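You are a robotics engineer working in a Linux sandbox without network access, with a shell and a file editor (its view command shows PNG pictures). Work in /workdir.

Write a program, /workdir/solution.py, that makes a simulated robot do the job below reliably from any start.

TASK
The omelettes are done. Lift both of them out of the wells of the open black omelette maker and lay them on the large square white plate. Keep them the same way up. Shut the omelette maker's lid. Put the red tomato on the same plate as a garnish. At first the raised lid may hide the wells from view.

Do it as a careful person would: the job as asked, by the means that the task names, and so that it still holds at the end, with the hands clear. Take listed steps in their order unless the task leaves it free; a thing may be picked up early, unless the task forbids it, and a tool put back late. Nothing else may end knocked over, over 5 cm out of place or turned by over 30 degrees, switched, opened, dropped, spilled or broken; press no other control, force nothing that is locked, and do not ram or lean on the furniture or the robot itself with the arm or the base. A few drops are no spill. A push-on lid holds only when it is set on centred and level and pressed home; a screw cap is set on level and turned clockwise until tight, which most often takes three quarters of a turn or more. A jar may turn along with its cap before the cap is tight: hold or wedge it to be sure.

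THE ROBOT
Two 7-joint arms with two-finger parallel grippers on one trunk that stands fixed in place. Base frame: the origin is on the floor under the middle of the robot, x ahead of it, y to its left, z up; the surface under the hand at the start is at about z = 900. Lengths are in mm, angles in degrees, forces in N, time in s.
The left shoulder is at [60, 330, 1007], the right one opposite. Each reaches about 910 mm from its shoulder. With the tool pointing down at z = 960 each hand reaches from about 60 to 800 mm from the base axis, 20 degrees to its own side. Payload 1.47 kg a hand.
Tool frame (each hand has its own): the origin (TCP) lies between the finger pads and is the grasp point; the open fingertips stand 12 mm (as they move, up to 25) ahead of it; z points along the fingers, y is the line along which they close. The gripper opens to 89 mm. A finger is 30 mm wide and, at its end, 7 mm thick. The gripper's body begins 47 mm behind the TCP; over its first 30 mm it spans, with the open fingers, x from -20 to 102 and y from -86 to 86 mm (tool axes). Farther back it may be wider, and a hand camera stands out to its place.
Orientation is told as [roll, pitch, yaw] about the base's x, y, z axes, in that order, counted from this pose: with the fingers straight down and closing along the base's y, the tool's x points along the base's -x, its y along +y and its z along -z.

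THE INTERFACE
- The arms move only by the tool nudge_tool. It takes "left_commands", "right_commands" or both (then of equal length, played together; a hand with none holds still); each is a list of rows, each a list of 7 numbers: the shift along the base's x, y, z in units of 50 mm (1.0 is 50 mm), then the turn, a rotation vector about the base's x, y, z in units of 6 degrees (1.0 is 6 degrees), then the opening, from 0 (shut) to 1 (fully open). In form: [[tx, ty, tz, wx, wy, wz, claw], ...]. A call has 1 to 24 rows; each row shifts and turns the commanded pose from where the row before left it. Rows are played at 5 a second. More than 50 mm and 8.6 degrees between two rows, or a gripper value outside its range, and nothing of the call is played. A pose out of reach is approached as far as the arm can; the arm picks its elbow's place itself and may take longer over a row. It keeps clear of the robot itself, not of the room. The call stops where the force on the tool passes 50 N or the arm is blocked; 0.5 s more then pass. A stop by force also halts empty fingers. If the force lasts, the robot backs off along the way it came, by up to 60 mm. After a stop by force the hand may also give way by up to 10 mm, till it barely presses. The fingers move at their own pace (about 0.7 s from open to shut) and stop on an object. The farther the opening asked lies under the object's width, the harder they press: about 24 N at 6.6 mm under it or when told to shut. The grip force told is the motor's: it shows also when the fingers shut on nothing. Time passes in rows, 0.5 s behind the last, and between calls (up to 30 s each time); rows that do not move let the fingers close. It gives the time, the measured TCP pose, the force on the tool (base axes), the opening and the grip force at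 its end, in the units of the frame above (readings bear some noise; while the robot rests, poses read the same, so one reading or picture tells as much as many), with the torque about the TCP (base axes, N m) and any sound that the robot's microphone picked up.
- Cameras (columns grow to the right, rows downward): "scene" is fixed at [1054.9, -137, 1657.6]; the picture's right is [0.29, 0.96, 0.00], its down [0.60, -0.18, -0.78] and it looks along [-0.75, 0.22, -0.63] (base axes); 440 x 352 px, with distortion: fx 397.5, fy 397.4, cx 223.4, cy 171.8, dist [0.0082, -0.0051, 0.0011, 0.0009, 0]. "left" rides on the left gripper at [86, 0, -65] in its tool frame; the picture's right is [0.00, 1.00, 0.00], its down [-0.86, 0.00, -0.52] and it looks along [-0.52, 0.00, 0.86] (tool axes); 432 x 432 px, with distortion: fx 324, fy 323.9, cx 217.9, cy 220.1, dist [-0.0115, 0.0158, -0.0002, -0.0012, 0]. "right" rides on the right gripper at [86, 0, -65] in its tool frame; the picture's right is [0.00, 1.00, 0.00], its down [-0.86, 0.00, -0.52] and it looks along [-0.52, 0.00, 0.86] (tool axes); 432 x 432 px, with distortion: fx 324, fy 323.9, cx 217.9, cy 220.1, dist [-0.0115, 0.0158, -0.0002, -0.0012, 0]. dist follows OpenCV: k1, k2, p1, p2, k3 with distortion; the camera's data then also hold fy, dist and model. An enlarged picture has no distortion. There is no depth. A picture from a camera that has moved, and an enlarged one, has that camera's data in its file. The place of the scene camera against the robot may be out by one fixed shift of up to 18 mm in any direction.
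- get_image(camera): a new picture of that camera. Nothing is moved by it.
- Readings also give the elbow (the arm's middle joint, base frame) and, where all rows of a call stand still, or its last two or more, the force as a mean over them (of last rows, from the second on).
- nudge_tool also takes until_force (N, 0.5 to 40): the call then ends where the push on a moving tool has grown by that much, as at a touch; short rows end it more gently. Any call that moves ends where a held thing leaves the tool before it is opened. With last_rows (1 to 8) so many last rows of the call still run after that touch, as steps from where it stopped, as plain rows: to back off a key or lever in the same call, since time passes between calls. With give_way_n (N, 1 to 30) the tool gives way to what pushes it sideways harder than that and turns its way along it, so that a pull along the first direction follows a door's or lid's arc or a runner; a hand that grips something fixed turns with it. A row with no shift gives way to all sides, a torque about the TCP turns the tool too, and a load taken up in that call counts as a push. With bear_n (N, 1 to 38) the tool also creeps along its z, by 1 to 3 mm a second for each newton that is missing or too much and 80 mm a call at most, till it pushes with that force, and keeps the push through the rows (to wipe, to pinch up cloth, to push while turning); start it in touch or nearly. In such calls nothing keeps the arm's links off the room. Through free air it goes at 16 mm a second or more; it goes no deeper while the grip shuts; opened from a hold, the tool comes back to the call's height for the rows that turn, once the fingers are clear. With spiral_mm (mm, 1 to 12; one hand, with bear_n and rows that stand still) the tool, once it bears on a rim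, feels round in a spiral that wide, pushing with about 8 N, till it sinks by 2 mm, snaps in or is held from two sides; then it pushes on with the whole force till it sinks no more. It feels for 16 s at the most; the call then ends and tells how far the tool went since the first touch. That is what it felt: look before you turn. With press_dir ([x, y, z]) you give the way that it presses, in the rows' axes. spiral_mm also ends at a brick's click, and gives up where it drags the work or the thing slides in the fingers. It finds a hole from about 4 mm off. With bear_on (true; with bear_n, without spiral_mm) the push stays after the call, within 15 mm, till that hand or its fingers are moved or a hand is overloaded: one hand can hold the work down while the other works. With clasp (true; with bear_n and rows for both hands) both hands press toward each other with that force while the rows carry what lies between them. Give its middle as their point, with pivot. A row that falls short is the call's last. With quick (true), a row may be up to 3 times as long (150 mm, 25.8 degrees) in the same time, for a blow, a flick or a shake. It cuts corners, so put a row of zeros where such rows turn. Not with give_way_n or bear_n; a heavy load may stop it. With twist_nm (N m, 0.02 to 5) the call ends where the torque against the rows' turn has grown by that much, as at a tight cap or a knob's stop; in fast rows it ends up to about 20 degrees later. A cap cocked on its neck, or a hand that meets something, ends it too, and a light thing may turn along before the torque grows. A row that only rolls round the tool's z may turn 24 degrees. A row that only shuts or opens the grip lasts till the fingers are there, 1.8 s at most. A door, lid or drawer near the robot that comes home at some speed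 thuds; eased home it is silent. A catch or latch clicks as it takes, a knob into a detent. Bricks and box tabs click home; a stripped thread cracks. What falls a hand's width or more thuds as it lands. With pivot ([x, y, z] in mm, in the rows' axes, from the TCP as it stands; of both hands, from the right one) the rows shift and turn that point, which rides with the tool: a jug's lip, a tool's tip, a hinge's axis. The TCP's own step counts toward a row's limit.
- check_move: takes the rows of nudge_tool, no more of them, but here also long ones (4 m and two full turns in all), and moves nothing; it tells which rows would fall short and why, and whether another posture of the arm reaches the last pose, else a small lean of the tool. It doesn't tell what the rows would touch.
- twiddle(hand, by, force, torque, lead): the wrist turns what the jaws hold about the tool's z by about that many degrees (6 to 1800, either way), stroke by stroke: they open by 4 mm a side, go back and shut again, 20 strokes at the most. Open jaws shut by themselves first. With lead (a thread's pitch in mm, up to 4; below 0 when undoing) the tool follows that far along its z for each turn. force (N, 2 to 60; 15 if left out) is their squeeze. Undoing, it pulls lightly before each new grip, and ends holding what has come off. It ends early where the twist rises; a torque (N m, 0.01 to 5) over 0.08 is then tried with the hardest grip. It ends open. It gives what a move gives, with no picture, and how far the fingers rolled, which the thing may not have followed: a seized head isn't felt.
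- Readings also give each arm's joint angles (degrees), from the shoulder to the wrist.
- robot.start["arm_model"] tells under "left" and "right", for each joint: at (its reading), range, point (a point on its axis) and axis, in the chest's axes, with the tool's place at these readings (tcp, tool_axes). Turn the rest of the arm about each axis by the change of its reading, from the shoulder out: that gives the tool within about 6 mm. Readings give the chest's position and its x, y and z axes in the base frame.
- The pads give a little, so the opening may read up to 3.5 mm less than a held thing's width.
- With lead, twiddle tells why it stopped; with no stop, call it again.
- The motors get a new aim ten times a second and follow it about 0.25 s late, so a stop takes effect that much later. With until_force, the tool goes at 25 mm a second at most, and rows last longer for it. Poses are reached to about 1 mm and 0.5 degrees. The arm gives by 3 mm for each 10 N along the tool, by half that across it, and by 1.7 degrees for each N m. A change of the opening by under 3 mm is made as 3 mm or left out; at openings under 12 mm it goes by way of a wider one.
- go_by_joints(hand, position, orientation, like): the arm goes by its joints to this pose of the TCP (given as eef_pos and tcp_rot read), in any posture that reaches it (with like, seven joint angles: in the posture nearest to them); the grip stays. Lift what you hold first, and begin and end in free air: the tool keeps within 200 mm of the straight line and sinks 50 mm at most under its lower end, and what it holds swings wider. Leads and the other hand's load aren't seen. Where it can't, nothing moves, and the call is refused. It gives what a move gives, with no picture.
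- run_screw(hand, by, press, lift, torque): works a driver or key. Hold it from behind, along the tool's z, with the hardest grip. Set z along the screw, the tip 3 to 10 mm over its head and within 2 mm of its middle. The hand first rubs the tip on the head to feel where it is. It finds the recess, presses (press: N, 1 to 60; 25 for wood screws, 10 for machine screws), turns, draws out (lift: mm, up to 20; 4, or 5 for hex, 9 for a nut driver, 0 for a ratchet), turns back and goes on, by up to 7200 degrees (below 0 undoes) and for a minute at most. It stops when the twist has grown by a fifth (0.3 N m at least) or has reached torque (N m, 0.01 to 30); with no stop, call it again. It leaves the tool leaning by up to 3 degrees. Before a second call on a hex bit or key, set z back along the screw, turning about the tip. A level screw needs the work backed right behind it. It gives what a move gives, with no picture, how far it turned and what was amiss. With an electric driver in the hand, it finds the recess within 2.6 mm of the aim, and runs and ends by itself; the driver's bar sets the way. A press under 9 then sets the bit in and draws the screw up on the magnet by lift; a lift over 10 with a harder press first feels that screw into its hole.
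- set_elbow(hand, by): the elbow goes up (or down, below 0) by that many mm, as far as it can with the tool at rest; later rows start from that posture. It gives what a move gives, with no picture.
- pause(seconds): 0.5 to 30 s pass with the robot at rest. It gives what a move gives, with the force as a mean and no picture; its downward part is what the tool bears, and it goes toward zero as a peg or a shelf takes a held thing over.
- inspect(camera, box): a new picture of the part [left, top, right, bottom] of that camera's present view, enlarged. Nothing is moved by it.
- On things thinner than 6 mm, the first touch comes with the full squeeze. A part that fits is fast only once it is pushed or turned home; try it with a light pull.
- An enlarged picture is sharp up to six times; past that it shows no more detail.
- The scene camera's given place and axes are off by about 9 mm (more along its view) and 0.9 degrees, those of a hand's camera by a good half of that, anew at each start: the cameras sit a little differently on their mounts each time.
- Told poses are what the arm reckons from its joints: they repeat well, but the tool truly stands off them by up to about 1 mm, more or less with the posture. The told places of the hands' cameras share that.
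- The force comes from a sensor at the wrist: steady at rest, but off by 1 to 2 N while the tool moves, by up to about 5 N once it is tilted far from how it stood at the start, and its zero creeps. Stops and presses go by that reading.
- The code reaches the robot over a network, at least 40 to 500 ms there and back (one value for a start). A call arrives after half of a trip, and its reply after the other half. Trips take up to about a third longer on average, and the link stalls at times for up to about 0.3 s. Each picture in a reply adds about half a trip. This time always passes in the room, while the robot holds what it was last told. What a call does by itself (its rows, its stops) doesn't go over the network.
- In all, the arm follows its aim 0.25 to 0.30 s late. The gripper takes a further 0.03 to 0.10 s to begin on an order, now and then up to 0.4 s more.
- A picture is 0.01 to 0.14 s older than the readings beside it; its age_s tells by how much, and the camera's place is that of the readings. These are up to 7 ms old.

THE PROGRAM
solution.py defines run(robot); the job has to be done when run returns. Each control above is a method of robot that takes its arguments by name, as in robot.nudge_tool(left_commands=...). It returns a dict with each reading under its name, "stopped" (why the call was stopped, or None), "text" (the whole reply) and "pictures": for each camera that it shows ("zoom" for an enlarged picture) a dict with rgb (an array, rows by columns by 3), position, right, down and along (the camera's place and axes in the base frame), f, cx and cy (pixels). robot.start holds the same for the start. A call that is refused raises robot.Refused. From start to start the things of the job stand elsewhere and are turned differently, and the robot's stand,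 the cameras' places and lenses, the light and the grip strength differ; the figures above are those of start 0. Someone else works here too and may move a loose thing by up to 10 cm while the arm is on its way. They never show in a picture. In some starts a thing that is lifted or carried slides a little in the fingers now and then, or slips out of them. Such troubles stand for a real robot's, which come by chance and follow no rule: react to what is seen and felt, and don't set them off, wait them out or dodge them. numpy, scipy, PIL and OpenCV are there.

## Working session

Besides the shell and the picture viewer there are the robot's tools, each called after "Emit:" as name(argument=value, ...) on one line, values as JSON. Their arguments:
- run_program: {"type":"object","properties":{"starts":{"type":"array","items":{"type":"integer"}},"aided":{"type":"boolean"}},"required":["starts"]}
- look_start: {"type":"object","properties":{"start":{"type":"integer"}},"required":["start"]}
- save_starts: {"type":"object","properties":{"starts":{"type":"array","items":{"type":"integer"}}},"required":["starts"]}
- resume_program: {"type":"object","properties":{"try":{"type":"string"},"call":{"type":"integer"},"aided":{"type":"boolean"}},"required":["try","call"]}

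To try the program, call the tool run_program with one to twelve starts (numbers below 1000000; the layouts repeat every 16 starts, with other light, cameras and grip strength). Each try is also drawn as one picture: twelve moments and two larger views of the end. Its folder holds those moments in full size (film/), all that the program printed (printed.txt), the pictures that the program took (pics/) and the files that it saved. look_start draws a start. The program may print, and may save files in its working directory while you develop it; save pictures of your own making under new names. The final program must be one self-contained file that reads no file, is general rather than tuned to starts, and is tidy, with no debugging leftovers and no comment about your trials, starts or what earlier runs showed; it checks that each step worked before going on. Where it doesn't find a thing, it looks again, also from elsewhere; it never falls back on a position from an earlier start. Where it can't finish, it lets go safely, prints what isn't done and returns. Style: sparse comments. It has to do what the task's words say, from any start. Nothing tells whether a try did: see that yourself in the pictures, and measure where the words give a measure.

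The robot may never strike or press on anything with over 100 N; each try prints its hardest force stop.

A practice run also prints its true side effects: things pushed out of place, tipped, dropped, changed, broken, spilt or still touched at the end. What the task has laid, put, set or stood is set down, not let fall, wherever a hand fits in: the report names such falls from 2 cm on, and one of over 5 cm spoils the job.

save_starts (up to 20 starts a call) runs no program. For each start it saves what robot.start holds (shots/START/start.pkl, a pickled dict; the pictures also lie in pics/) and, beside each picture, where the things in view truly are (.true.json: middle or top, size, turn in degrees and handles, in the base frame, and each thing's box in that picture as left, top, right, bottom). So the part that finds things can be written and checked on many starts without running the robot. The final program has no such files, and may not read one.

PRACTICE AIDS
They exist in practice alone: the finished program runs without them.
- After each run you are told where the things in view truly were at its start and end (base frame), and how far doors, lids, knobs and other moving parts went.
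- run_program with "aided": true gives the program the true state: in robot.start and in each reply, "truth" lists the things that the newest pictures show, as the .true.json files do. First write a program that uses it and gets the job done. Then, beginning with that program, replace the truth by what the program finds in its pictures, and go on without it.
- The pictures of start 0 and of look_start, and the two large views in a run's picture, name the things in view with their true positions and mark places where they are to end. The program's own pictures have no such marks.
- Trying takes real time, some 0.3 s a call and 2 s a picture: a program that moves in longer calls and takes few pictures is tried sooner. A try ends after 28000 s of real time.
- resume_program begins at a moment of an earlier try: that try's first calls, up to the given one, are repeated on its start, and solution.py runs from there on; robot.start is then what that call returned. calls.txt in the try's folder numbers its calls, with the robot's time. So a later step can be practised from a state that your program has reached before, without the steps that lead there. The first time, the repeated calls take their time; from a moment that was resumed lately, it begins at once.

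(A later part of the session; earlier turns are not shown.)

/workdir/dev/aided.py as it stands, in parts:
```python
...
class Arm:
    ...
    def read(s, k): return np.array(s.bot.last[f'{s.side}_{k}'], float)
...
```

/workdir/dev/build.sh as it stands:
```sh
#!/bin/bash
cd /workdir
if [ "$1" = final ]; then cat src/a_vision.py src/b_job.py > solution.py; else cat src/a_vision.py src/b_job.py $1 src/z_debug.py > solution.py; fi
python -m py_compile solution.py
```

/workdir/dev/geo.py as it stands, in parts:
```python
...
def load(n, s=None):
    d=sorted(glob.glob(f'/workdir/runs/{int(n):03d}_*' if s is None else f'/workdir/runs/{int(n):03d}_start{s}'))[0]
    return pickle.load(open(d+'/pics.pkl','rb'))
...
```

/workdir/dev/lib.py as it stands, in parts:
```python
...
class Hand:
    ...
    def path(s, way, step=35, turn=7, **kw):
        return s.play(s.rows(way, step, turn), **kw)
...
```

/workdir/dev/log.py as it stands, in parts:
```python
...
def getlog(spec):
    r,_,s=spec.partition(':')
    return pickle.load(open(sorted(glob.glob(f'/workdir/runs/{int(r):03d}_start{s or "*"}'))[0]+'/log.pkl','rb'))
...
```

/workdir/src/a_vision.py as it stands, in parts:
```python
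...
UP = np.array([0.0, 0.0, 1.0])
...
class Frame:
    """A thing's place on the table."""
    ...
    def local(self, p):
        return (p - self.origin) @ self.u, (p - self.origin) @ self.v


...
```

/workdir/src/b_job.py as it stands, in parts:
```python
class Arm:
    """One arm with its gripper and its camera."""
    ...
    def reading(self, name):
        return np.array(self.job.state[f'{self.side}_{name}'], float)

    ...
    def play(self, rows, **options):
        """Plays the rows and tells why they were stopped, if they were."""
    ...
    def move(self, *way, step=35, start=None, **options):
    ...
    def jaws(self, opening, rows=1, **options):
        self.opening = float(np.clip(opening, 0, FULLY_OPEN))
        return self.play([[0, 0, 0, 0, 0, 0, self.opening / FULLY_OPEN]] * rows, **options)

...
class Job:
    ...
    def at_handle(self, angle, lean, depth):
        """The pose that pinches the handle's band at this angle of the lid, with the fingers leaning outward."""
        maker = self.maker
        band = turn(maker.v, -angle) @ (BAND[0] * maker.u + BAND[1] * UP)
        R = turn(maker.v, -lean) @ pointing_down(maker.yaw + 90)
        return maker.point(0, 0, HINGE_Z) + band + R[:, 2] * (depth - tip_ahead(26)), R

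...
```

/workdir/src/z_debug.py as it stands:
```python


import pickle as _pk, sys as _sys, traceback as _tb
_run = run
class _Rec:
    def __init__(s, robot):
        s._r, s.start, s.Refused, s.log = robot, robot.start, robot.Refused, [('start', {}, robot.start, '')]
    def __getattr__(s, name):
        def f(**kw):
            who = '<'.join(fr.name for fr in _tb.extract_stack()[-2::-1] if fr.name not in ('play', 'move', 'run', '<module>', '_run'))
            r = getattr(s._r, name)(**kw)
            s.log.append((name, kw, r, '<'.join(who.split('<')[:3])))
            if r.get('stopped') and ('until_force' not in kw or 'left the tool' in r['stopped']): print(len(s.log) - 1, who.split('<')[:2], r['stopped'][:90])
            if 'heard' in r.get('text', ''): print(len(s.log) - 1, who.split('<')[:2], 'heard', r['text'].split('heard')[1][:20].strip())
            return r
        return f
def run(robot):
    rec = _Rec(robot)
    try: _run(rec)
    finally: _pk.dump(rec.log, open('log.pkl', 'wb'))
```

View /workdir/runs/020_start46/film.png

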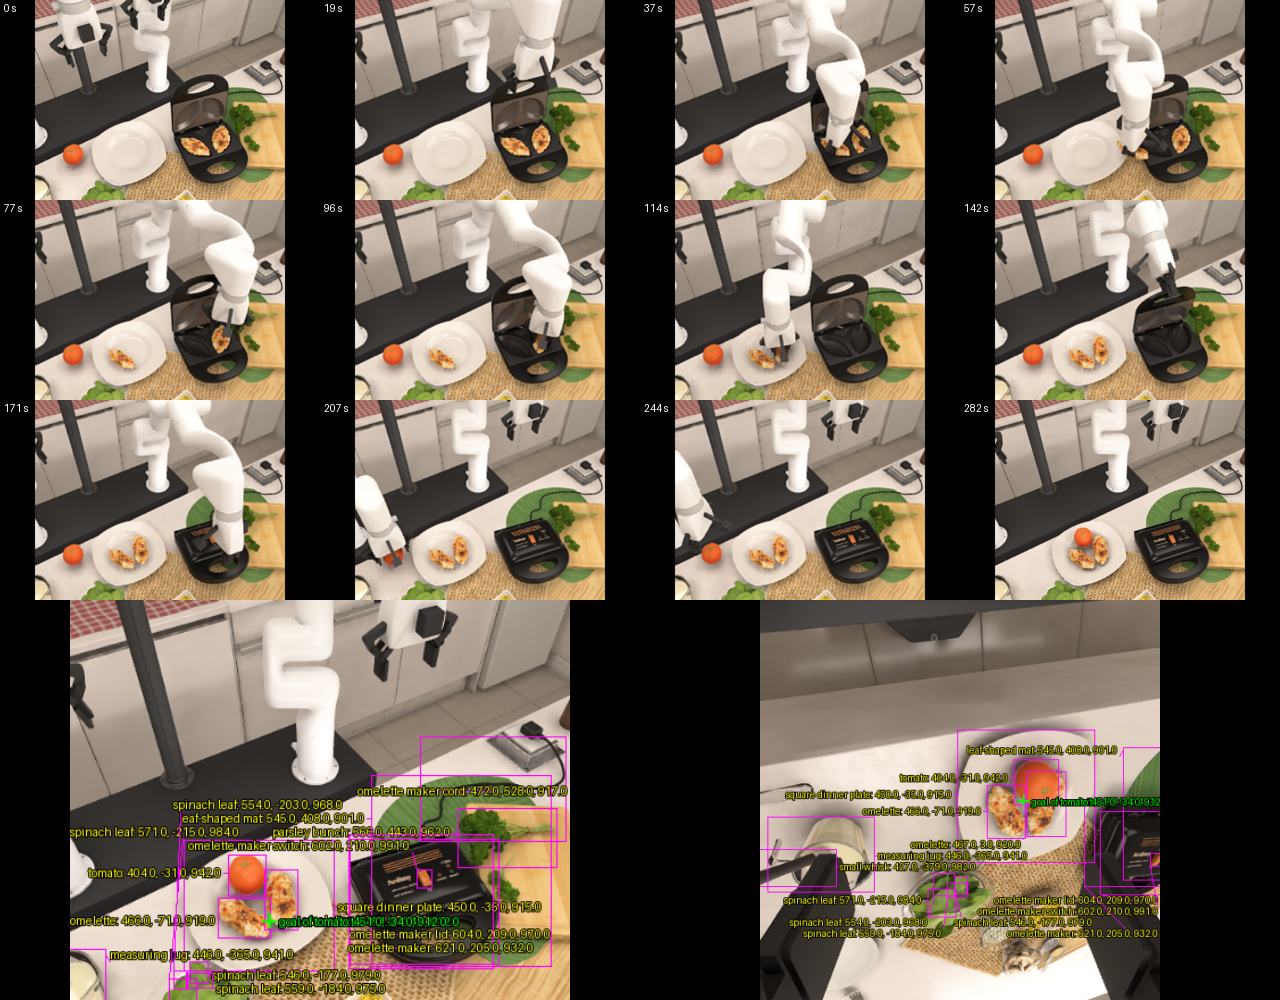

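```bash
cd /workdir; cat > dev/stats.py <<'E'
import sys,glob,pickle,numpy as np
np.set_printoptions(precision=1,suppress=True,linewidth=200)
for r in sys.argv[1:]:
  for d in sorted(glob.glob(f'/workdir/runs/{int(r):03d}_start*')):
    try: L=pickle.load(open(d+'/log.pkl','rb'))
    except Exception: continue
    tg=[e[2]['right_grip_force'] for e in L if e[0]=='nudge_tool' and 'tomato' in e[3] and 'right_commands' in e[1]]
    og=[e[2]['left_grip_force'] for e in L if e[0]=='nudge_tool' and 'omelette' in e[3] and 'left_commands' in e[1]]
    ol=[e[2]['left_grip_force'] for e in L if e[0]=='nudge_tool' and 'lay_omelette' in e[3] and 'left_commands' in e[1]]
    print(d[-12:], 'tomato max',max(tg or [0]),'om max',max(og or [0]),'carry',ol)
E
python dev/stats.py 19 20
for s in 45 46 48 50 53; do echo; python dev/log.py 20:$s 60 85 | grep -B4 -A0 THUD | cut -c1-150;  python dev/log.py 20:$s 60 90 | grep 'lid_rests_shut<shut' | cut -c1-150; done
python - <<'E'
import sys; sys.path[:0]=['/workdir/dev']
from log import getlog
L=getlog('20:47'); print(L[73][2]['text']); print(L[74][2]['text'])
E
```

```text
/019_start38 tomato max 5.6 om max 5.2 carry [3.1, 3.1, 3.2, 3.8, 4.3, 3.8]
/019_start40 tomato max 6.5 om max 4.4 carry [3.6, 3.4, 3.2, 1.9, 3.6, 3.6, 2.4]
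/019_start41 tomato max 8.4 om max 3.9 carry [3.1, 3.2, 2.7, 2.7, 2.5, 2.5]
/019_start42 tomato max 8.2 om max 4.0 carry [3.0, 3.6, 2.9, 2.7, 3.1, 3.1]
/019_start43 tomato max 5.8 om max 4.1 carry [3.2, 3.2, 3.1, 2.6, 2.4, 3.0]
/019_start44 tomato max 5.7 om max 4.4 carry [2.6, 2.5, 2.4, 2.8, 3.7, 3.0]
/020_start45 tomato max 5.0 om max 3.7 carry [3.0, 2.0, 2.7, 3.2, 3.4, 2.9, 2.8]
/020_start46 tomato max 6.7 om max 4.1 carry [3.0, 2.9, 2.9, 2.4, 2.6, 2.8, 2.2]
/020_start47 tomato max 5.6 om max 4.3 carry [3.1, 3.0, 3.1, 3.0, 3.0, 2.3]
/020_start48 tomato max 8.7 om max 4.0 carry [3.0, 3.3, 3.3, 3.5, 3.2, 3.3]
/020_start49 tomato max 3.9 om max 4.0 carry [3.2, 3.3, 3.3, 2.5, 2.2, 2.5]
/020_start50 tomato max 6.5 om max 4.7 carry [3.2, 3.3, 2.9, 3.2, 2.4, 2.7]
/020_start51 tomato max 6.4 om max 4.2 carry [2.9, 2.5, 2.9, 2.8, 2.6, 3.1]
/020_start52 tomato max 4.6 om max 4.4 carry [2.8, 3.1, 3.2, 3.5, 3.9, 3.3]
/020_start53 tomato max 5.5 om max 3.7 carry [2.5, 3.0, 3.5, 2.7, 2.5, 2.5]
/020_start54 tomato max 5.3 om max 3.6 carry [2.9, 3.2, 2.7, 2.5, 1.9, 3.6, 3.0]

71 145.1 l lower_lid<shut_lid [ 747.6  184.  1044.1] [-30.  -0.  78.] F [-1.1  0.1 -2.7] w 25.9 g 28.1  
72 146.5 l lower_lid<shut_lid [ 758.   181.8 1019.3] [-20.  -0.  78.] F [ 1.2  0.2 -0.8] w 25.6 g 28.1  
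73 147.8 l lower_lid<shut_lid [ 761.7  181.  1005.3] [-20.   0.  77.] F [ 8.  -0.9  3.1] w 25.9 g 28.3  
74 150.2 l jaws<lower_lid [ 761.6  181.  1005.6] [-20.   0.  78.] F [ 8.9 -0.8  2.6] w 25.9 g 27.6  
75 152.3 l jaws<lower_lid [ 761.6  180.5 1005.4] [-20.   0.  77.] F [ 0.8 -0.7  0.2] w 28.4 g 0.1  THUD
83 166.3 l lid_rests_shut<shut_lid [756.5 181.8 992.3] [-20.  -0.  78.] F [ 0.7 -0.1  1.6] w 0.0 g 21.8 nd): the force on the tool changed 

71 152.3 l lower_lid<shut_lid [ 697.7  188.6 1043.6] [-30.   0.  78.] F [-0.5 -3.2 -2.8] w 26.0 g 28.3  
72 154.0 l lower_lid<shut_lid [ 707.7  186.4 1018.3] [-20.   0.  78.] F [-1.8 -2.7 -1.7] w 25.5 g 27.8  
73 155.5 l lower_lid<shut_lid [ 711.4  185.8 1003.7] [-19.   0.  78.] F [ 4.4 -3.4  2.1] w 26.0 g 28.2  
74 158.2 l jaws<lower_lid [ 712.2  185.8 1001. ] [-19.   0.  78.] F [ 5.7 -4.4  2.8] w 26.3 g 27.9  
75 160.8 l jaws<lower_lid [ 712.4  185.6 1000. ] [-19.  -0.  78.] F [ 1.1 -0.8  0. ] w 28.8 g 0.1  THUD
82 175.1 l lid_rests_shut<shut_lid [707.2 187.8 991.4] [-20.   0.  78.] F [-0.6 -0.1  2.3] w 0.0 g 17.7 nd): the force on the tool changed 

72 136.3 l lower_lid<shut_lid [ 707.2  183.8 1019.5] [-20.   0.  77.] F [ 0.4  0.9 -0.8] w 25.2 g 25.2  
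73 137.5 l lower_lid<shut_lid [ 711.4  183.3 1004.7] [-20.   0.  77.] F [4.  1.1 1.3] w 26.1 g 25.0  
74 139.9 l jaws<lower_lid [ 712.2  183.1 1001.8] [-20.   0.  77.] F [4.7 1.1 1.4] w 26.4 g 24.8  
75 141.8 l jaws<lower_lid [ 711.8  182.7 1001.1] [-19.   0.  77.] F [-2.2  0.2 -3.2] w 29.6 g 1.3  
76 143.6 l jaws<lower_lid [ 711.7  183.4 1000.6] [-20.   0.  78.] F [ 0.  -0.5 -0.3] w 32.5 g 0.1  THUD
82 153.9 l lid_rests_shut<shut_lid [704.1 184.1 992.9] [-20.   0.  77.] F [-0.2  0.2  0.6] w 0.0 g 18.4 nd): the force on the tool changed 

69 144.3 l lower_lid<shut_lid [ 700.3  138.8 1043.2] [-30.  -0.  78.] F [-3.   1.1 -4.5] w 25.8 g 28.0  
70 145.9 l lower_lid<shut_lid [ 710.9  136.9 1018.2] [-20.  -0.  78.] F [-3.4  1.9 -3.2] w 25.8 g 27.8  
71 147.2 l lower_lid<shut_lid [ 713.2  135.5 1002.7] [-19.  -0.  78.] F [ 2.2 -1.   1.9] w 25.8 g 28.1  
72 149.8 l jaws<lower_lid [714.3 135.4 997. ] [-19.  -0.  78.] F [ 4.9 -2.2  1.9] w 26.2 g 27.4  
73 152.3 l jaws<lower_lid [714.6 135.  996.8] [-19.  -0.  78.] F [-0.2  0.9  1.4] w 28.9 g 0.0  THUD
80 165.8 l lid_rests_shut<shut_lid [709.4 136.9 992.7] [-20.   0.  78.] F [-0.7  0.5  1.2] w 0.0 g 17.9 nd): the force on the tool changed 

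68 145.6 l lower_lid<shut_lid [ 748.2  138.1 1043.3] [-30.  -0.  78.] F [-1.5  1.3 -2.8] w 26.3 g 23.7  
69 148.0 l lower_lid<shut_lid [ 758.5  135.8 1017.5] [-20.  -0.  78.] F [-0.7  0.3 -1.7] w 26.0 g 24.1  
70 149.4 l lower_lid<shut_lid [ 762.   135.  1000.6] [-19.  -0.  78.] F [ 2.1 -1.1  1.4] w 26.3 g 23.4  
71 152.2 l jaws<lower_lid [ 762.   135.  1000.7] [-19.  -0.  78.] F [ 2.6 -0.9  0.7] w 26.3 g 23.9  
72 154.7 l jaws<lower_lid [ 762.2  134.7 1000.3] [-19.  -0.  78.] F [-0.1  0.   0. ] w 29.1 g 0.0  THUD
79 168.6 l lid_rests_shut<shut_lid [758.  135.4 992.1] [-20.  -0.  78.] F [ 0.3 -0.3  1.6] w 0.0 g 13.2 nd): the force on the tool changed 
clock: 135.6
left_eef_pos: [717.4, 134.2, 1009.6]
left_tcp_rot: [-19.6, 0.3, 78.6]
left_wrist_force: [-4.5, -1.2, -3.3]
left_mean force: [-3.53, -1.5, -1.82]
left_torque: [-0.05, -0.17, 0.11]
left_width: 25.9
left_grip_force: 27.8
left_joint angles: [5.8, 28.2, 14.9, 79.5, -10.9, 54.0, -78.5]
left_elbow: [241.0, 297.9, 1241.0]
right_eef_pos: [256.8, -272.0, 1260.4]
right_tcp_rot: [15.0, 1.1, -4.7]
right_wrist_force: [0.5, 0.0, -0.4]
right_mean force: [0.49, 0.08, -0.33]
right_torque: [0.01, 0.06, 0.01]
right_width: 88.7
right_grip_force: 0.1
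right_joint angles: [32.4, -42.5, -14.0, 102.1, 4.9, 113.8, -151.4]
right_elbow: [-68.9, -427.1, 1257.0]
left joints allow a turn about the tool's z of: [110.0, -270.0]
chest position: [-0.1, -0.2, 1007.0]
chest axes: [[1.0, 0.0, 0.0], [0.0, 1.0, 0.0], [0.0, 0.0, 1.0]]
clock: 138.3
left_eef_pos: [717.3, 134.3, 1007.4]
left_tcp_rot: [-19.7, 0.3, 78.1]
left_wrist_force: [-1.1, 0.6, -0.2]
left_mean force: [-1.6, 0.22, -0.49]
left_torque: [-0.07, -0.17, -0.02]
left_width: 28.4
left_grip_force: 0.0
left_joint angles: [5.7, 28.1, 15.1, 79.9, -10.9, 53.5, -79.0]
left_elbow: [240.9, 298.0, 1242.0]
right_eef_pos: [256.8, -272.0, 1260.4]
right_tcp_rot: [15.0, 1.1, -4.7]
right_wrist_force: [0.7, 0.0, -0.3]
right_mean force: [0.48, 0.08, -0.35]
right_torque: [0.01, 0.08, 0.02]
right_width: 88.7
right_grip_force: 0.1
right_joint angles: [32.4, -42.5, -14.0, 102.1, 4.9, 113.8, -151.4]
right_elbow: [-68.9, -427.1, 1257.0]
left joints allow a turn about the tool's z of: [110.0, -270.0]
chest position: [-0.1, -0.2, 1007.0]
chest axes: [[1.0, 0.0, 0.0], [0.0, 1.0, 0.0], [0.0, 0.0, 1.0]]
heard: thud
```

```bash
cd /workdir; cat runs/020_start48/calls.txt | sed -n 68,80p | cut -c1-150; cat > dev/exp_lid.py <<'E'

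import pickle
from PIL import Image
def run(robot):
    L=pickle.loads(bytes.fromhex('')) if False else None
    job=Job.__new__(Job); job.robot,job.state=robot,robot.start
    left=Arm.__new__(Arm); left.job,left.side,left.sign,left.opening=job,'left',1,0
    job.left=left
    job.maker=Frame(518,228,-12.8)
    np.set_printoptions(precision=2,suppress=True)
    def snap(n):
        z=robot.inspect(camera='scene',box=[290,220,400,320])['pictures']['zoom']['rgb']
        Image.fromarray(np.asarray(z,np.uint8)).save(f'z{n}.png')
    def rep(t): print(t,left.p,left.force,left.reading('torque'),left.width,'THUD' if 'heard' in job.state['text'] else '')
    p0,R0=left.p,left.R
    base=job.at_handle(12,20,12)[0]
    print('offset',p0-base)
    last=(p0,R0)
    for a in (10,8,7,6,5,4,3,2,1,0):
        p=job.at_handle(a,20,12)[0]+p0-base
        st=left.move((p,R0),step=5,start=last); last=(p,R0)
        rep(a)
        if a in (7,3): snap(a)
        if np.linalg.norm(left.force)>22: break
    snap(0)
    for o in (29,32,35): left.jaws(o); rep(o)
    snap(99)
E
cat src/a_vision.py src/b_job.py dev/exp_lid.py > solution.py
```

```text
68 130.8 s nudge_tool
69 132.1 s nudge_tool
70 133.5 s nudge_tool
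71 135.0 s nudge_tool
72 136.3 s nudge_tool
73 137.5 s nudge_tool
74 139.9 s nudge_tool
75 141.8 s nudge_tool
76 143.6 s nudge_tool
77 145.8 s nudge_tool
78 146.8 s nudge_tool
79 147.8 s nudge_tool
80 148.9 s nudge_tool
```

Emit:
resume_program(try="020_start48", call=72)

```text
start 48: the program ran to its end; ended at 153 s after 17 calls; force stops 0; side effects: none; picture: runs/021_start48/film.png
truly, at the start (base frame, mm): omelette middle [575.0, 162.0, 948.0]; square dinner plate middle [445.0, -35.0, 915.0], turned 89.0 degrees; omelette middle [598.0, 262.0, 948.0]; omelette maker lid middle [489.0, 233.0, 1038.0], turned to 99.0 degrees (shut 0.0, open 99.0); tomato middle [389.0, -233.0, 934.0]; omelette maker switch middle [469.0, 238.0, 1032.0], turned to -11.0 degrees (shut -11.0, open 11.0); spinach leaf middle [546.0, -177.0, 979.0], turned -167.0 degrees; omelette maker middle [620.0, 204.0, 933.0], turned 77.0 degrees; spinach leaf middle [559.0, -184.0, 975.0], turned -8.0 degrees; spinach leaf middle [554.0, -203.0, 968.0], turned -20.0 degrees; spinach leaf middle [571.0, -215.0, 984.0], turned 131.0 degrees; spinach leaf middle [553.0, -179.0, 954.0], turned 68.0 degrees; spinach leaf middle [595.0, -179.0, 988.0], turned -95.0 degrees; spinach leaf middle [578.0, -153.0, 958.0], turned -119.0 degrees; spinach leaf middle [588.0, -189.0, 978.0], turned -87.0 degrees; parsley bunch middle [566.0, 443.0, 962.0], turned 90.0 degrees
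truly, at the end (base frame, mm): omelette middle [454.0, -71.0, 918.0]; square dinner plate middle [445.0, -35.0, 915.0], turned 89.0 degrees; omelette middle [456.0, 3.0, 920.0]; omelette maker lid middle [605.0, 207.0, 970.0], turned to -0.0 degrees (shut 0.0, open 99.0); tomato middle [389.0, -233.0, 934.0]; omelette maker switch middle [603.0, 208.0, 991.0], turned to -11.0 degrees (shut -11.0, open 11.0); omelette maker middle [622.0, 203.0, 932.0], turned 77.0 degrees; flat woven place mat middle [821.0, 198.0, 901.0], its own corners [[1030.0, 25.0, 901.0], [904.0, 457.0, 901.0], [614.0, 372.0, 901.0], [740.0, -60.0, 901.0]], 100% lying open; square cheese bowl middle [735.0, 3.0, 930.0], turned 94.0 degrees; crocheted raffia mat middle [720.0, -36.0, 902.0], its own corners [[995.0, -98.0, 902.0], [686.0, 242.0, 903.0], [450.0, 28.0, 902.0], [745.0, -300.0, 902.0]], 100% lying open; china salt spoon middle [915.0, 31.0, 916.0], turned 123.0 degrees; mushroom slice middle [851.0, -35.0, 945.0], turned 53.0 degrees; mushroom slice middle [866.0, -29.0, 951.0], turned 165.0 degrees; leaf-shaped mat middle [546.0, 408.0, 901.0], its own corners [[761.0, 250.0, 902.0], [696.0, 491.0, 901.0], [455.0, 594.0, 901.0], [426.0, 242.0, 901.0]], 100% lying open; mushroom slice middle [846.0, -46.0, 938.0], turned 86.0 degrees; mushroom slice middle [849.0, -48.0, 961.0], turned 60.0 degrees
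truly, parts that move: omelette maker lid turns from 0 (shut) to 99 (open) degrees: 99 at the start, 0 to 99 on the way, -0 at the end; omelette maker switch turns from -11 (shut) to 11 (open) degrees: -11 at the start, -11 to -11 on the way, -11 at the end
offset [ 0.83 -1.33  3.18]
10 [ 708.8  183.6 1014.7] [2.1 1.7 1.5] [ 0.22  0.59 -0.08] 25.5 
8 [ 710.8  183.2 1007.5] [3.4 1.7 1.3] [ 0.16  0.57 -0.06] 26.1 
7 [ 711.6  183.1 1003.9] [3.9 1.6 1.3] [ 0.15  0.52 -0.06] 26.1 
6 [712.7 182.9 999.9] [3.6 1.6 0.9] [ 0.15  0.52 -0.05] 26.4 
5 [713.2 182.6 997.5] [4.4 2.1 1.3] [ 0.12  0.49 -0.07] 26.4 
4 [714.1 182.9 993.6] [6.1 0.8 1.3] [ 0.13  0.49 -0.03] 26.4 
3 [714.6 182.5 990.6] [6.  0.9 1.3] [ 0.11  0.47 -0.05] 26.7 
2 [715.2 182.4 986.9] [7.9 0.7 1. ] [ 0.14  0.44 -0.03] 26.7 
1 [715.5 182.1 986. ] [6.5 1.1 4.4] [ 0.17  0.52 -0.05] 26.7 
0 [715.3 181.6 984.4] [5.4 0.8 5.4] [ 0.17  0.48 -0.13] 26.7 
29 [714.6 181.6 982.2] [-3.7  1.  -2.5] [ 0.05  0.06 -0.02] 29.6 THUD
32 [714.7 181.5 982.5] [ 0.2 -0.3 -0.5] [0.04 0.01 0.01] 31.9 
35 [714.6 181.6 982.1] [ 0.3 -0.5 -0.4] [0.06 0.01 0.02] 34.8
```

```bash
cd /workdir; dev/build.sh; cd runs/021_start48; ls; python -c "
from PIL import Image
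ims=[Image.open(f'z{n}.png') for n in (7,3,0,99)]
w,h=ims[0].size; print(w,h)
s=Image.new('RGB',(2*w,2*h))
for i,m in enumerate(ims): s.paste(m,(i%2*w,i//2*h))
s.save('/workdir/dev/v.png')"
```

```text
calls.txt
film
film.png
pics
printed.txt
solution.py
z0.png
z3.png
z7.png
z99.png
440 351
```

View /workdir/dev/v.png

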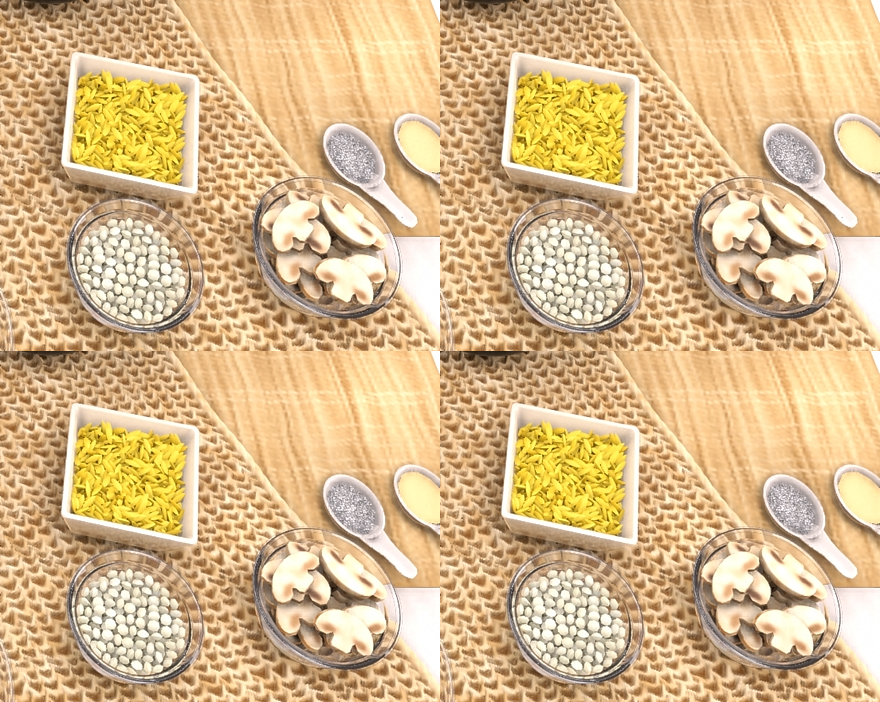

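```bash
cd /workdir; cat > dev/exp_lid.py <<'E'

from PIL import Image
def run(robot):
    job=Job.__new__(Job); job.robot,job.state=robot,robot.start
    left=Arm.__new__(Arm); left.job,left.side,left.sign,left.opening=job,'left',1,0
    job.left=left
    job.maker=M=Frame(518,228,-12.8)
    np.set_printoptions(precision=2,suppress=True)
    def snap(n):
        z=robot.inspect(camera='scene',box=[280,140,360,204])['pictures']['zoom']['rgb']
        Image.fromarray(np.asarray(z,np.uint8)).save(f'z{n}.png')
    def rep(t): print(t,np.round(M.local(left.p),1),left.p[2],'Fu',round(left.force@M.u,1),'Fz',left.force[2],'Tv',round(left.reading('torque')@M.v,2),left.width,left.grip,'THUD' if 'heard' in job.state['text'] else '')
    p0,R0=left.p,left.R
    base=job.at_handle(12,20,12)[0]
    p=job.at_handle(4,20,12)[0]+p0-base
    left.move((p,R0),step=8); rep('4deg')
    left.jaws(0,10,bear_n=4,press_dir=M.u.tolist()); rep('preload')
    snap(7)
    left.jaws(left.width+3); rep('open')
    snap(3)
    o=left.opening/89
    for k in range(3):
        left.play([[*(-0.6*UP/50),0,0,0,o]]*5); rep('down')
    snap(0)
    for k in range(7):
        left.play([[*(-0.25*M.u/50),0,0,0,o]]*4); rep('in')
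    for k in range(2): left.jaws(left.width+3); rep('open')
    snap(99)
E
cat src/a_vision.py src/b_job.py dev/exp_lid.py > solution.py
cat > dev/zs.py <<'E'
import sys,glob
from PIL import Image
d=sorted(glob.glob('/workdir/runs/*'))[-1]
ims=[Image.open(f'{d}/z{n}.png') for n in (7,3,0,99)]
w,h=ims[0].size
s=Image.new('RGB',(2*w,2*h))
for i,m in enumerate(ims): s.paste(m,(i%2*w,i//2*h))
s.save('/workdir/dev/v.png')
E
```

```text
(no output)
```

Emit:
resume_program(try="020_start48", call=72)

```text
start 48: the program ran to its end; ended at 164 s after 19 calls; force stops 0; side effects: none; picture: runs/022_start48/film.png
truly, at the start (base frame, mm): omelette middle [575.0, 162.0, 948.0]; square dinner plate middle [445.0, -35.0, 915.0], turned 89.0 degrees; omelette middle [598.0, 262.0, 948.0]; omelette maker lid middle [489.0, 233.0, 1038.0], turned to 99.0 degrees (shut 0.0, open 99.0); tomato middle [389.0, -233.0, 934.0]; omelette maker switch middle [469.0, 238.0, 1032.0], turned to -11.0 degrees (shut -11.0, open 11.0); spinach leaf middle [546.0, -177.0, 979.0], turned -167.0 degrees; omelette maker middle [620.0, 204.0, 933.0], turned 77.0 degrees; spinach leaf middle [559.0, -184.0, 975.0], turned -8.0 degrees; spinach leaf middle [554.0, -203.0, 968.0], turned -20.0 degrees; spinach leaf middle [571.0, -215.0, 984.0], turned 131.0 degrees; spinach leaf middle [553.0, -179.0, 954.0], turned 68.0 degrees; spinach leaf middle [595.0, -179.0, 988.0], turned -95.0 degrees; spinach leaf middle [578.0, -153.0, 958.0], turned -119.0 degrees; spinach leaf middle [588.0, -189.0, 978.0], turned -87.0 degrees; parsley bunch middle [566.0, 443.0, 962.0], turned 90.0 degrees
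truly, at the end (base frame, mm): omelette middle [454.0, -71.0, 918.0]; square dinner plate middle [445.0, -35.0, 915.0], turned 89.0 degrees; omelette middle [456.0, 3.0, 920.0]; omelette maker lid middle [605.0, 208.0, 970.0], turned to -0.0 degrees (shut 0.0, open 99.0); tomato middle [389.0, -233.0, 934.0]; omelette maker switch middle [603.0, 208.0, 991.0], turned to -11.0 degrees (shut -11.0, open 11.0); omelette maker middle [622.0, 204.0, 932.0], turned 78.0 degrees; flat woven place mat middle [821.0, 198.0, 901.0], its own corners [[1030.0, 25.0, 901.0], [904.0, 457.0, 901.0], [614.0, 372.0, 901.0], [740.0, -60.0, 901.0]], 100% lying open; parsley sprig middle [661.0, 375.0, 941.0], turned 92.0 degrees; square cheese bowl middle [735.0, 3.0, 930.0], turned 94.0 degrees; crocheted raffia mat middle [720.0, -36.0, 902.0], its own corners [[995.0, -98.0, 902.0], [686.0, 242.0, 903.0], [450.0, 28.0, 902.0], [745.0, -300.0, 902.0]], 100% lying open; china salt spoon middle [915.0, 31.0, 916.0], turned 123.0 degrees; leaf-shaped mat middle [546.0, 408.0, 901.0], its own corners [[761.0, 250.0, 902.0], [696.0, 491.0, 901.0], [455.0, 594.0, 901.0], [425.0, 242.0, 901.0]], 100% lying open; mushroom slice middle [866.0, -29.0, 951.0], turned 165.0 degrees; parsley bunch middle [566.0, 443.0, 962.0], turned 90.0 degrees; mushroom slice middle [849.0, -47.0, 961.0], turned 60.0 degrees
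truly, parts that move: omelette maker lid turns from 0 (shut) to 99 (open) degrees: 99 at the start, -0 to 99 on the way, -0 at the end; omelette maker switch turns from -11 (shut) to 11 (open) degrees: -11 at the start, -11 to -11 on the way, -11 at the end
4deg [201.2  -0.8] 993.2 Fu 4.0 Fz 0.8 Tv 0.47 26.4 24.7 
preload [202.1  -1.1] 990.5 Fu -3.8 Fz -1.0 Tv 0.46 26.4 24.5 
open [201.3  -1.5] 989.1 Fu -2.2 Fz -2.8 Tv 0.07 29.6 1.3 
down [201.7  -1.4] 987.3 Fu -6.6 Fz -2.4 Tv 0.18 30.7 3.7 
down [201.9  -1.7] 984.3 Fu -6.7 Fz -2.3 Tv 0.15 30.7 3.8 
down [202.7  -1.5] 982.6 Fu -4.2 Fz -1.3 Tv 0.12 29.9 2.2 
in [202.7  -1.5] 982.6 Fu -4.1 Fz -1.2 Tv 0.11 29.9 2.3 
in [202.3  -1.5] 982.5 Fu -1.8 Fz -1.1 Tv 0.06 29.6 0.8 
in [201.1  -1.5] 982.3 Fu -1.5 Fz -2.1 Tv 0.04 29.6 1.1 THUD
in [200.6  -1. ] 983.4 Fu -0.7 Fz -1.7 Tv 0.02 29.3 0.8 
in [200.2  -0.1] 983.5 Fu 0.4 Fz -0.3 Tv 0.02 29.3 0.0 
in [199.2  -1. ] 982.8 Fu 0.3 Fz -0.2 Tv 0.02 29.3 0.0 
in [198.6  -0.8] 983.1 Fu 3.1 Fz -0.5 Tv -0.01 29.6 1.6 
open [198.3  -0.3] 982.8 Fu 0.2 Fz -0.4 Tv 0.0 32.8 0.0 
open [198.3  -0.4] 982.6 Fu 0.2 Fz -0.2 Tv 0.01 35.7 0.1
```

```bash
cd /workdir; dev/build.sh; python dev/zs.py
```

```text
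(no output)
```

View /workdir/dev/v.png

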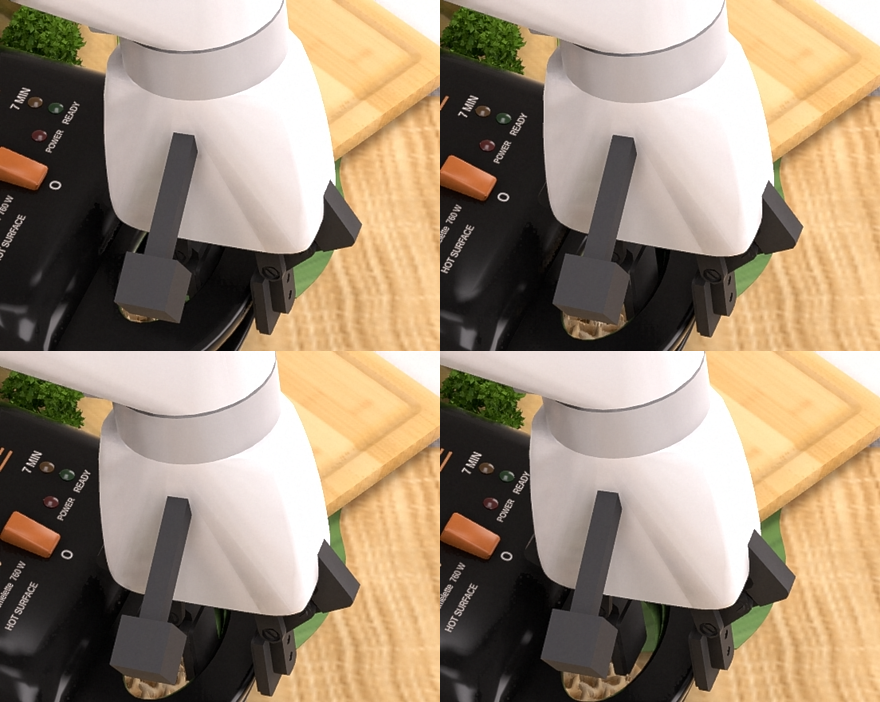

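```bash
cd /workdir; python - <<'E'
s=open('dev/exp_lid.py').read()
i=s.index("    left.move((p,R0),step=8)")
s=s[:i]+'''    left.move((p,R0),step=8); rep('4deg')
    left.jaws(0,10,bear_n=4,press_dir=M.u.tolist()); rep('preload')
    left.jaws(left.width+3); rep('open')
    o=left.opening/89
    z=left.R[:,2]; n=np.cross(M.v,z); n*=np.sign(n@M.u)
    left.play([[*((-0.5*z)/50),0,0,0,o]]*10); rep('back')
    left.play([[*((0.25*z-0.12*n)/50),0,0,0,o]]*24); rep('ease')
    left.play([[*((-0.25*z-0.12*n)/50),0,0,0,o]]*24); rep('ease')
    for k in range(2): left.jaws(left.width+3); rep('open')
'''
open('dev/exp_lid.py','w').write(s)
E
cat src/a_vision.py src/b_job.py dev/exp_lid.py > solution.py
```

```text
(no output)
```

Emit:
resume_program(try="020_start48", call=72)

```text
start 48: the program ran to its end; ended at 159 s after 8 calls; force stops 0; side effects: none; picture: runs/023_start48/film.png
truly, at the start (base frame, mm): omelette middle [575.0, 162.0, 948.0]; square dinner plate middle [445.0, -35.0, 915.0], turned 89.0 degrees; omelette middle [598.0, 262.0, 948.0]; omelette maker lid middle [489.0, 233.0, 1038.0], turned to 99.0 degrees (shut 0.0, open 99.0); tomato middle [389.0, -233.0, 934.0]; omelette maker switch middle [469.0, 238.0, 1032.0], turned to -11.0 degrees (shut -11.0, open 11.0); spinach leaf middle [546.0, -177.0, 979.0], turned -167.0 degrees; omelette maker middle [620.0, 204.0, 933.0], turned 77.0 degrees; spinach leaf middle [559.0, -184.0, 975.0], turned -8.0 degrees; spinach leaf middle [554.0, -203.0, 968.0], turned -20.0 degrees; spinach leaf middle [571.0, -215.0, 984.0], turned 131.0 degrees; spinach leaf middle [553.0, -179.0, 954.0], turned 68.0 degrees; spinach leaf middle [595.0, -179.0, 988.0], turned -95.0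 degrees; spinach leaf middle [578.0, -153.0, 958.0], turned -119.0 degrees; spinach leaf middle [588.0, -189.0, 978.0], turned -87.0 degrees; parsley bunch middle [566.0, 443.0, 962.0], turned 90.0 degrees
truly, at the end (base frame, mm): omelette middle [454.0, -71.0, 918.0]; square dinner plate middle [445.0, -35.0, 915.0], turned 89.0 degrees; omelette middle [456.0, 3.0, 920.0]; omelette maker lid middle [604.0, 208.0, 970.0], turned to -0.0 degrees (shut 0.0, open 99.0); tomato middle [389.0, -233.0, 934.0]; omelette maker switch middle [602.0, 209.0, 991.0], turned to -11.0 degrees (shut -11.0, open 11.0); omelette maker middle [621.0, 204.0, 932.0], turned 77.0 degrees; flat woven place mat middle [821.0, 198.0, 901.0], its own corners [[1030.0, 25.0, 901.0], [904.0, 457.0, 901.0], [614.0, 372.0, 901.0], [740.0, -60.0, 901.0]], 100% lying open; parsley sprig middle [661.0, 375.0, 941.0], turned 92.0 degrees; square cheese bowl middle [735.0, 3.0, 930.0], turned 94.0 degrees; crocheted raffia mat middle [720.0, -36.0, 902.0], its own corners [[995.0, -98.0, 902.0], [686.0, 243.0, 903.0], [450.0, 28.0, 902.0], [745.0, -300.0, 902.0]], 100% lying open; china salt spoon middle [915.0, 31.0, 916.0], turned 123.0 degrees; mushroom slice middle [866.0, -29.0, 951.0], turned 165.0 degrees; leaf-shaped mat middle [545.0, 408.0, 901.0], its own corners [[761.0, 250.0, 902.0], [696.0, 491.0, 901.0], [455.0, 595.0, 901.0], [424.0, 243.0, 901.0]], 100% lying open; mushroom slice middle [849.0, -47.0, 961.0], turned 60.0 degrees; parsley bunch middle [566.0, 443.0, 962.0], turned 90.0 degrees
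truly, parts that move: omelette maker lid turns from 0 (shut) to 99 (open) degrees: 99 at the start, -0 to 99 on the way, -0 at the end; omelette maker switch turns from -11 (shut) to 11 (open) degrees: -11 at the start, -11 to -11 on the way, -11 at the end
4deg [201.2  -0.8] 993.2 Fu 4.0 Fz 0.8 Tv 0.47 26.4 24.7 
preload [202.1  -1.1] 990.5 Fu -3.8 Fz -1.0 Tv 0.46 26.4 24.5 
open [201.3  -1.4] 989.1 Fu -2.1 Fz -2.8 Tv 0.07 29.6 1.3 
back [200.8  -1.4] 995.0 Fu -4.0 Fz -3.2 Tv 0.11 29.9 2.5 
ease [201.3  -1.7] 988.5 Fu -4.0 Fz -2.5 Tv 0.12 29.9 2.5 
ease [197.2  -3.4] 995.3 Fu 0.3 Fz -0.6 Tv 0.0 29.3 0.1 THUD
open [197.1  -3.3] 995.0 Fu 0.4 Fz -0.5 Tv 0.02 31.9 0.2 
open [197.1  -3.3] 995.0 Fu 0.4 Fz -0.5 Tv 0.03 35.1 0.1
```

```bash
cd /workdir; dev/build.sh
```

```text
(no output)
```

```bash
cd /workdir; python - <<'E'
s=open('dev/exp_lid.py').read()
i=s.index("    left.move((p,R0),step=8)")
s=s[:i]+'''    left.move((p,R0),step=8); rep('4deg')
    left.jaws(0,10,bear_n=4,press_dir=M.u.tolist()); rep('preload')
    left.jaws(left.width+3); rep('open')
    o=left.opening/89
    z=left.R[:,2]; n=np.cross(M.v,z); n*=np.sign(n@M.u)
    left.play([[*((-0.7*z)/50),0,0,0,o]]*10); rep('back')
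    left.jaws(0); rep('pinch')
    for k in range(8):
        left.play([[*((-1.0*UP)/50),0,0,0,0]]*2); rep('down')
        if left.force[2]>5: break
    for k in range(3): left.jaws(left.width+3); rep('open')
'''
open('dev/exp_lid.py','w').write(s)
E
cat src/a_vision.py src/b_job.py dev/exp_lid.py > solution.py
```

```text
(no output)
```

Emit:
resume_program(try="020_start48", call=72)

```text
start 48: the program ran to its end; ended at 160 s after 16 calls; force stops 0; side effects: none; picture: runs/024_start48/film.png
truly, at the start (base frame, mm): omelette middle [575.0, 162.0, 948.0]; square dinner plate middle [445.0, -35.0, 915.0], turned 89.0 degrees; omelette middle [598.0, 262.0, 948.0]; omelette maker lid middle [489.0, 233.0, 1038.0], turned to 99.0 degrees (shut 0.0, open 99.0); tomato middle [389.0, -233.0, 934.0]; omelette maker switch middle [469.0, 238.0, 1032.0], turned to -11.0 degrees (shut -11.0, open 11.0); spinach leaf middle [546.0, -177.0, 979.0], turned -167.0 degrees; omelette maker middle [620.0, 204.0, 933.0], turned 77.0 degrees; spinach leaf middle [559.0, -184.0, 975.0], turned -8.0 degrees; spinach leaf middle [554.0, -203.0, 968.0], turned -20.0 degrees; spinach leaf middle [571.0, -215.0, 984.0], turned 131.0 degrees; spinach leaf middle [553.0, -179.0, 954.0], turned 68.0 degrees; spinach leaf middle [595.0, -179.0, 988.0], turned -95.0 degrees; spinach leaf middle [578.0, -153.0, 958.0], turned -119.0 degrees; spinach leaf middle [588.0, -189.0, 978.0], turned -87.0 degrees; parsley bunch middle [566.0, 443.0, 962.0], turned 90.0 degrees
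truly, at the end (base frame, mm): omelette middle [454.0, -71.0, 918.0]; square dinner plate middle [445.0, -35.0, 915.0], turned 89.0 degrees; omelette middle [456.0, 3.0, 920.0]; omelette maker lid middle [604.0, 208.0, 970.0], turned to -0.0 degrees (shut 0.0, open 99.0); tomato middle [389.0, -233.0, 934.0]; omelette maker switch middle [602.0, 208.0, 991.0], turned to -11.0 degrees (shut -11.0, open 11.0); omelette maker middle [621.0, 204.0, 932.0], turned 77.0 degrees; flat woven place mat middle [821.0, 198.0, 901.0], its own corners [[1030.0, 25.0, 901.0], [904.0, 457.0, 901.0], [614.0, 372.0, 901.0], [740.0, -60.0, 901.0]], 100% lying open; parsley sprig middle [661.0, 375.0, 941.0], turned 92.0 degrees; square cheese bowl middle [735.0, 3.0, 930.0], turned 94.0 degrees; crocheted raffia mat middle [720.0, -36.0, 902.0], its own corners [[995.0, -98.0, 902.0], [686.0, 242.0, 903.0], [450.0, 28.0, 902.0], [745.0, -300.0, 902.0]], 100% lying open; china salt spoon middle [915.0, 31.0, 916.0], turned 123.0 degrees; mushroom slice middle [866.0, -29.0, 951.0], turned 165.0 degrees; leaf-shaped mat middle [546.0, 408.0, 901.0], its own corners [[761.0, 250.0, 902.0], [696.0, 491.0, 901.0], [455.0, 594.0, 901.0], [425.0, 243.0, 901.0]], 100% lying open; mushroom slice middle [849.0, -47.0, 961.0], turned 60.0 degrees; mushroom slice middle [852.0, -48.0, 957.0], turned -15.0 degrees
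truly, parts that move: omelette maker lid turns from 0 (shut) to 99 (open) degrees: 99 at the start, -0 to 99 on the way, -0 at the end; omelette maker switch turns from -11 (shut) to 11 (open) degrees: -11 at the start, -11 to -11 on the way, -11 at the end
4deg [201.1  -0.9] 994.1 Fu 3.9 Fz 0.9 Tv 0.48 26.4 24.8 
preload [202.   -1.1] 991.0 Fu -3.9 Fz -1.0 Tv 0.45 26.4 24.5 
open [201.2  -1.6] 989.5 Fu -2.1 Fz -2.9 Tv 0.08 29.6 1.3 
back [200.6  -1.4] 997.1 Fu -3.1 Fz -3.3 Tv 0.08 29.9 2.0 
pinch [199.5  -1.6] 996.5 Fu -6.4 Fz -0.5 Tv 0.15 27.5 24.7 
down [199.6  -1.5] 995.6 Fu -5.7 Fz -0.2 Tv 0.36 27.5 24.9 
down [199.7  -1.5] 994.3 Fu -5.3 Fz -0.4 Tv 0.48 27.5 24.4 
down [199.7  -1.4] 992.7 Fu -5.3 Fz -0.5 Tv 0.52 27.5 25.3 
down [200.   -1.5] 991.0 Fu -5.3 Fz -0.2 Tv 0.5 27.5 25.3 
down [200.1  -1.5] 989.0 Fu -5.3 Fz -0.5 Tv 0.48 27.5 25.0 
down [200.3  -1.5] 986.7 Fu -4.9 Fz -0.3 Tv 0.47 27.5 24.5 
down [200.1  -1.4] 985.4 Fu -3.1 Fz -0.4 Tv 0.47 27.5 24.7 
down [200.4  -1.5] 983.7 Fu -3.4 Fz -0.4 Tv 0.45 27.5 25.7 
open [200.7  -2.3] 983.8 Fu -3.1 Fz -0.1 Tv 0.14 30.7 1.5 THUD
open [201.5  -1.5] 983.3 Fu 0.3 Fz -0.4 Tv 0.01 33.9 0.1 
open [201.4  -1.4] 983.3 Fu 0.3 Fz -0.3 Tv 0.02 36.8 0.1
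```

```bash
cd /workdir; dev/build.sh
```

```text
(no output)
```

```bash
cd /workdir; python - <<'E'
s=open('dev/exp_lid.py').read()
i=s.index("    left.move((p,R0),step=8)")
s=s[:i]+'''    left.move((p,R0),step=8); rep('4deg')
    left.jaws(0,10,bear_n=2,press_dir=M.u.tolist()); rep('preload')
    for k in range(14):
        left.play([[*((-1.0*UP)/50),0,0,0,0]]*2); rep('down')
        if left.force[2]>12: break
    for k in range(3): left.jaws(left.width+3); rep('open')
'''
open('dev/exp_lid.py','w').write(s)
E
cat src/a_vision.py src/b_job.py dev/exp_lid.py > solution.py
```

```text
(no output)
```

Emit:
resume_program(try="020_start48", call=72)

```text
start 48: the program ran to its end; ended at 160 s after 17 calls; force stops 0; side effects: omelette maker lid is still touched; picture: runs/025_start48/film.png
truly, at the start (base frame, mm): omelette middle [575.0, 162.0, 948.0]; square dinner plate middle [445.0, -35.0, 915.0], turned 89.0 degrees; omelette middle [598.0, 262.0, 948.0]; omelette maker lid middle [489.0, 233.0, 1038.0], turned to 99.0 degrees (shut 0.0, open 99.0); tomato middle [389.0, -233.0, 934.0]; omelette maker switch middle [469.0, 238.0, 1032.0], turned to -11.0 degrees (shut -11.0, open 11.0); spinach leaf middle [546.0, -177.0, 979.0], turned -167.0 degrees; omelette maker middle [620.0, 204.0, 933.0], turned 77.0 degrees; spinach leaf middle [559.0, -184.0, 975.0], turned -8.0 degrees; spinach leaf middle [554.0, -203.0, 968.0], turned -20.0 degrees; spinach leaf middle [571.0, -215.0, 984.0], turned 131.0 degrees; spinach leaf middle [553.0, -179.0, 954.0], turned 68.0 degrees; spinach leaf middle [595.0, -179.0, 988.0], turned -95.0 degrees; spinach leaf middle [578.0, -153.0, 958.0], turned -119.0 degrees; spinach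 leaf middle [588.0, -189.0, 978.0], turned -87.0 degrees; parsley bunch middle [566.0, 443.0, 962.0], turned 90.0 degrees
truly, at the end (base frame, mm): omelette middle [454.0, -71.0, 918.0]; square dinner plate middle [445.0, -35.0, 915.0], turned 89.0 degrees; omelette middle [456.0, 3.0, 920.0]; omelette maker lid middle [603.0, 207.0, 970.0], turned to -0.0 degrees (shut 0.0, open 99.0); tomato middle [389.0, -233.0, 934.0]; omelette maker switch middle [601.0, 208.0, 991.0], turned to -11.0 degrees (shut -11.0, open 11.0); omelette maker middle [620.0, 203.0, 932.0], turned 77.0 degrees; flat woven place mat middle [821.0, 198.0, 901.0], its own corners [[1030.0, 25.0, 901.0], [904.0, 457.0, 901.0], [614.0, 372.0, 901.0], [740.0, -60.0, 901.0]], 100% lying open; parsley sprig middle [661.0, 375.0, 941.0], turned 92.0 degrees; square cheese bowl middle [735.0, 3.0, 930.0], turned 94.0 degrees; crocheted raffia mat middle [720.0, -36.0, 902.0], its own corners [[995.0, -98.0, 902.0], [686.0, 242.0, 903.0], [450.0, 28.0, 902.0], [745.0, -300.0, 902.0]], 100% lying open; china salt spoon middle [915.0, 31.0, 916.0], turned 123.0 degrees; mushroom slice middle [866.0, -29.0, 951.0], turned 165.0 degrees; leaf-shaped mat middle [545.0, 408.0, 901.0], its own corners [[761.0, 250.0, 902.0], [696.0, 491.0, 901.0], [455.0, 595.0, 901.0], [424.0, 243.0, 901.0]], 100% lying open; mushroom slice middle [849.0, -48.0, 961.0], turned 60.0 degrees; mushroom slice middle [852.0, -48.0, 957.0], turned -15.0 degrees
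truly, parts that move: omelette maker lid turns from 0 (shut) to 99 (open) degrees: 99 at the start, -0 to 99 on the way, -0 at the end; omelette maker switch turns from -11 (shut) to 11 (open) degrees: -11 at the start, -11 to -11 on the way, -11 at the end
4deg [201.2  -0.8] 993.2 Fu 4.0 Fz 0.8 Tv 0.47 26.4 24.7 
preload [201.9  -1. ] 990.8 Fu -2.6 Fz -0.6 Tv 0.45 26.4 24.5 
down [201.9  -0.9] 990.8 Fu -0.0 Fz 0.3 Tv 0.53 26.4 25.1 
down [202.2  -0.8] 989.0 Fu 0.5 Fz 0.3 Tv 0.46 26.7 24.8 
down [202.5  -0.9] 987.1 Fu 0.3 Fz 0.3 Tv 0.48 26.7 25.2 
down [202.6  -0.9] 985.9 Fu -0.1 Fz 1.2 Tv 0.48 26.7 25.6 
down [202.8  -0.9] 985.6 Fu -0.8 Fz 2.8 Tv 0.53 26.7 25.1 
down [203.7  -1.4] 984.2 Fu 2.1 Fz 3.9 Tv 0.52 26.7 25.1 
down [203.8  -1.4] 984.0 Fu 2.1 Fz 4.7 Tv 0.56 26.7 24.7 
down [203.8  -1.3] 983.4 Fu 1.5 Fz 6.5 Tv 0.58 26.7 25.2 
down [204.1  -1.2] 983.0 Fu 0.2 Fz 9.0 Tv 0.58 26.7 25.1 
down [204.2  -1.2] 982.6 Fu -0.4 Fz 10.0 Tv 0.64 26.7 25.2 
down [205.   -1.1] 982.2 Fu 0.8 Fz 10.8 Tv 0.27 27.3 24.3 
down [204.9  -1.1] 982.1 Fu 1.8 Fz 13.9 Tv 0.65 27.3 25.0 
open [203.4  -1.3] 983.5 Fu -1.3 Fz 0.0 Tv 0.04 30.7 1.1 
open [202.8  -1.3] 983.0 Fu -2.0 Fz -1.0 Tv 0.08 34.5 1.0 
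open [203.6  -1.4] 983.5 Fu -2.2 Fz -2.3 Tv 0.07 38.0 0.6 THUD
```

```bash
cd /workdir; dev/build.sh
```

```text
(no output)
```

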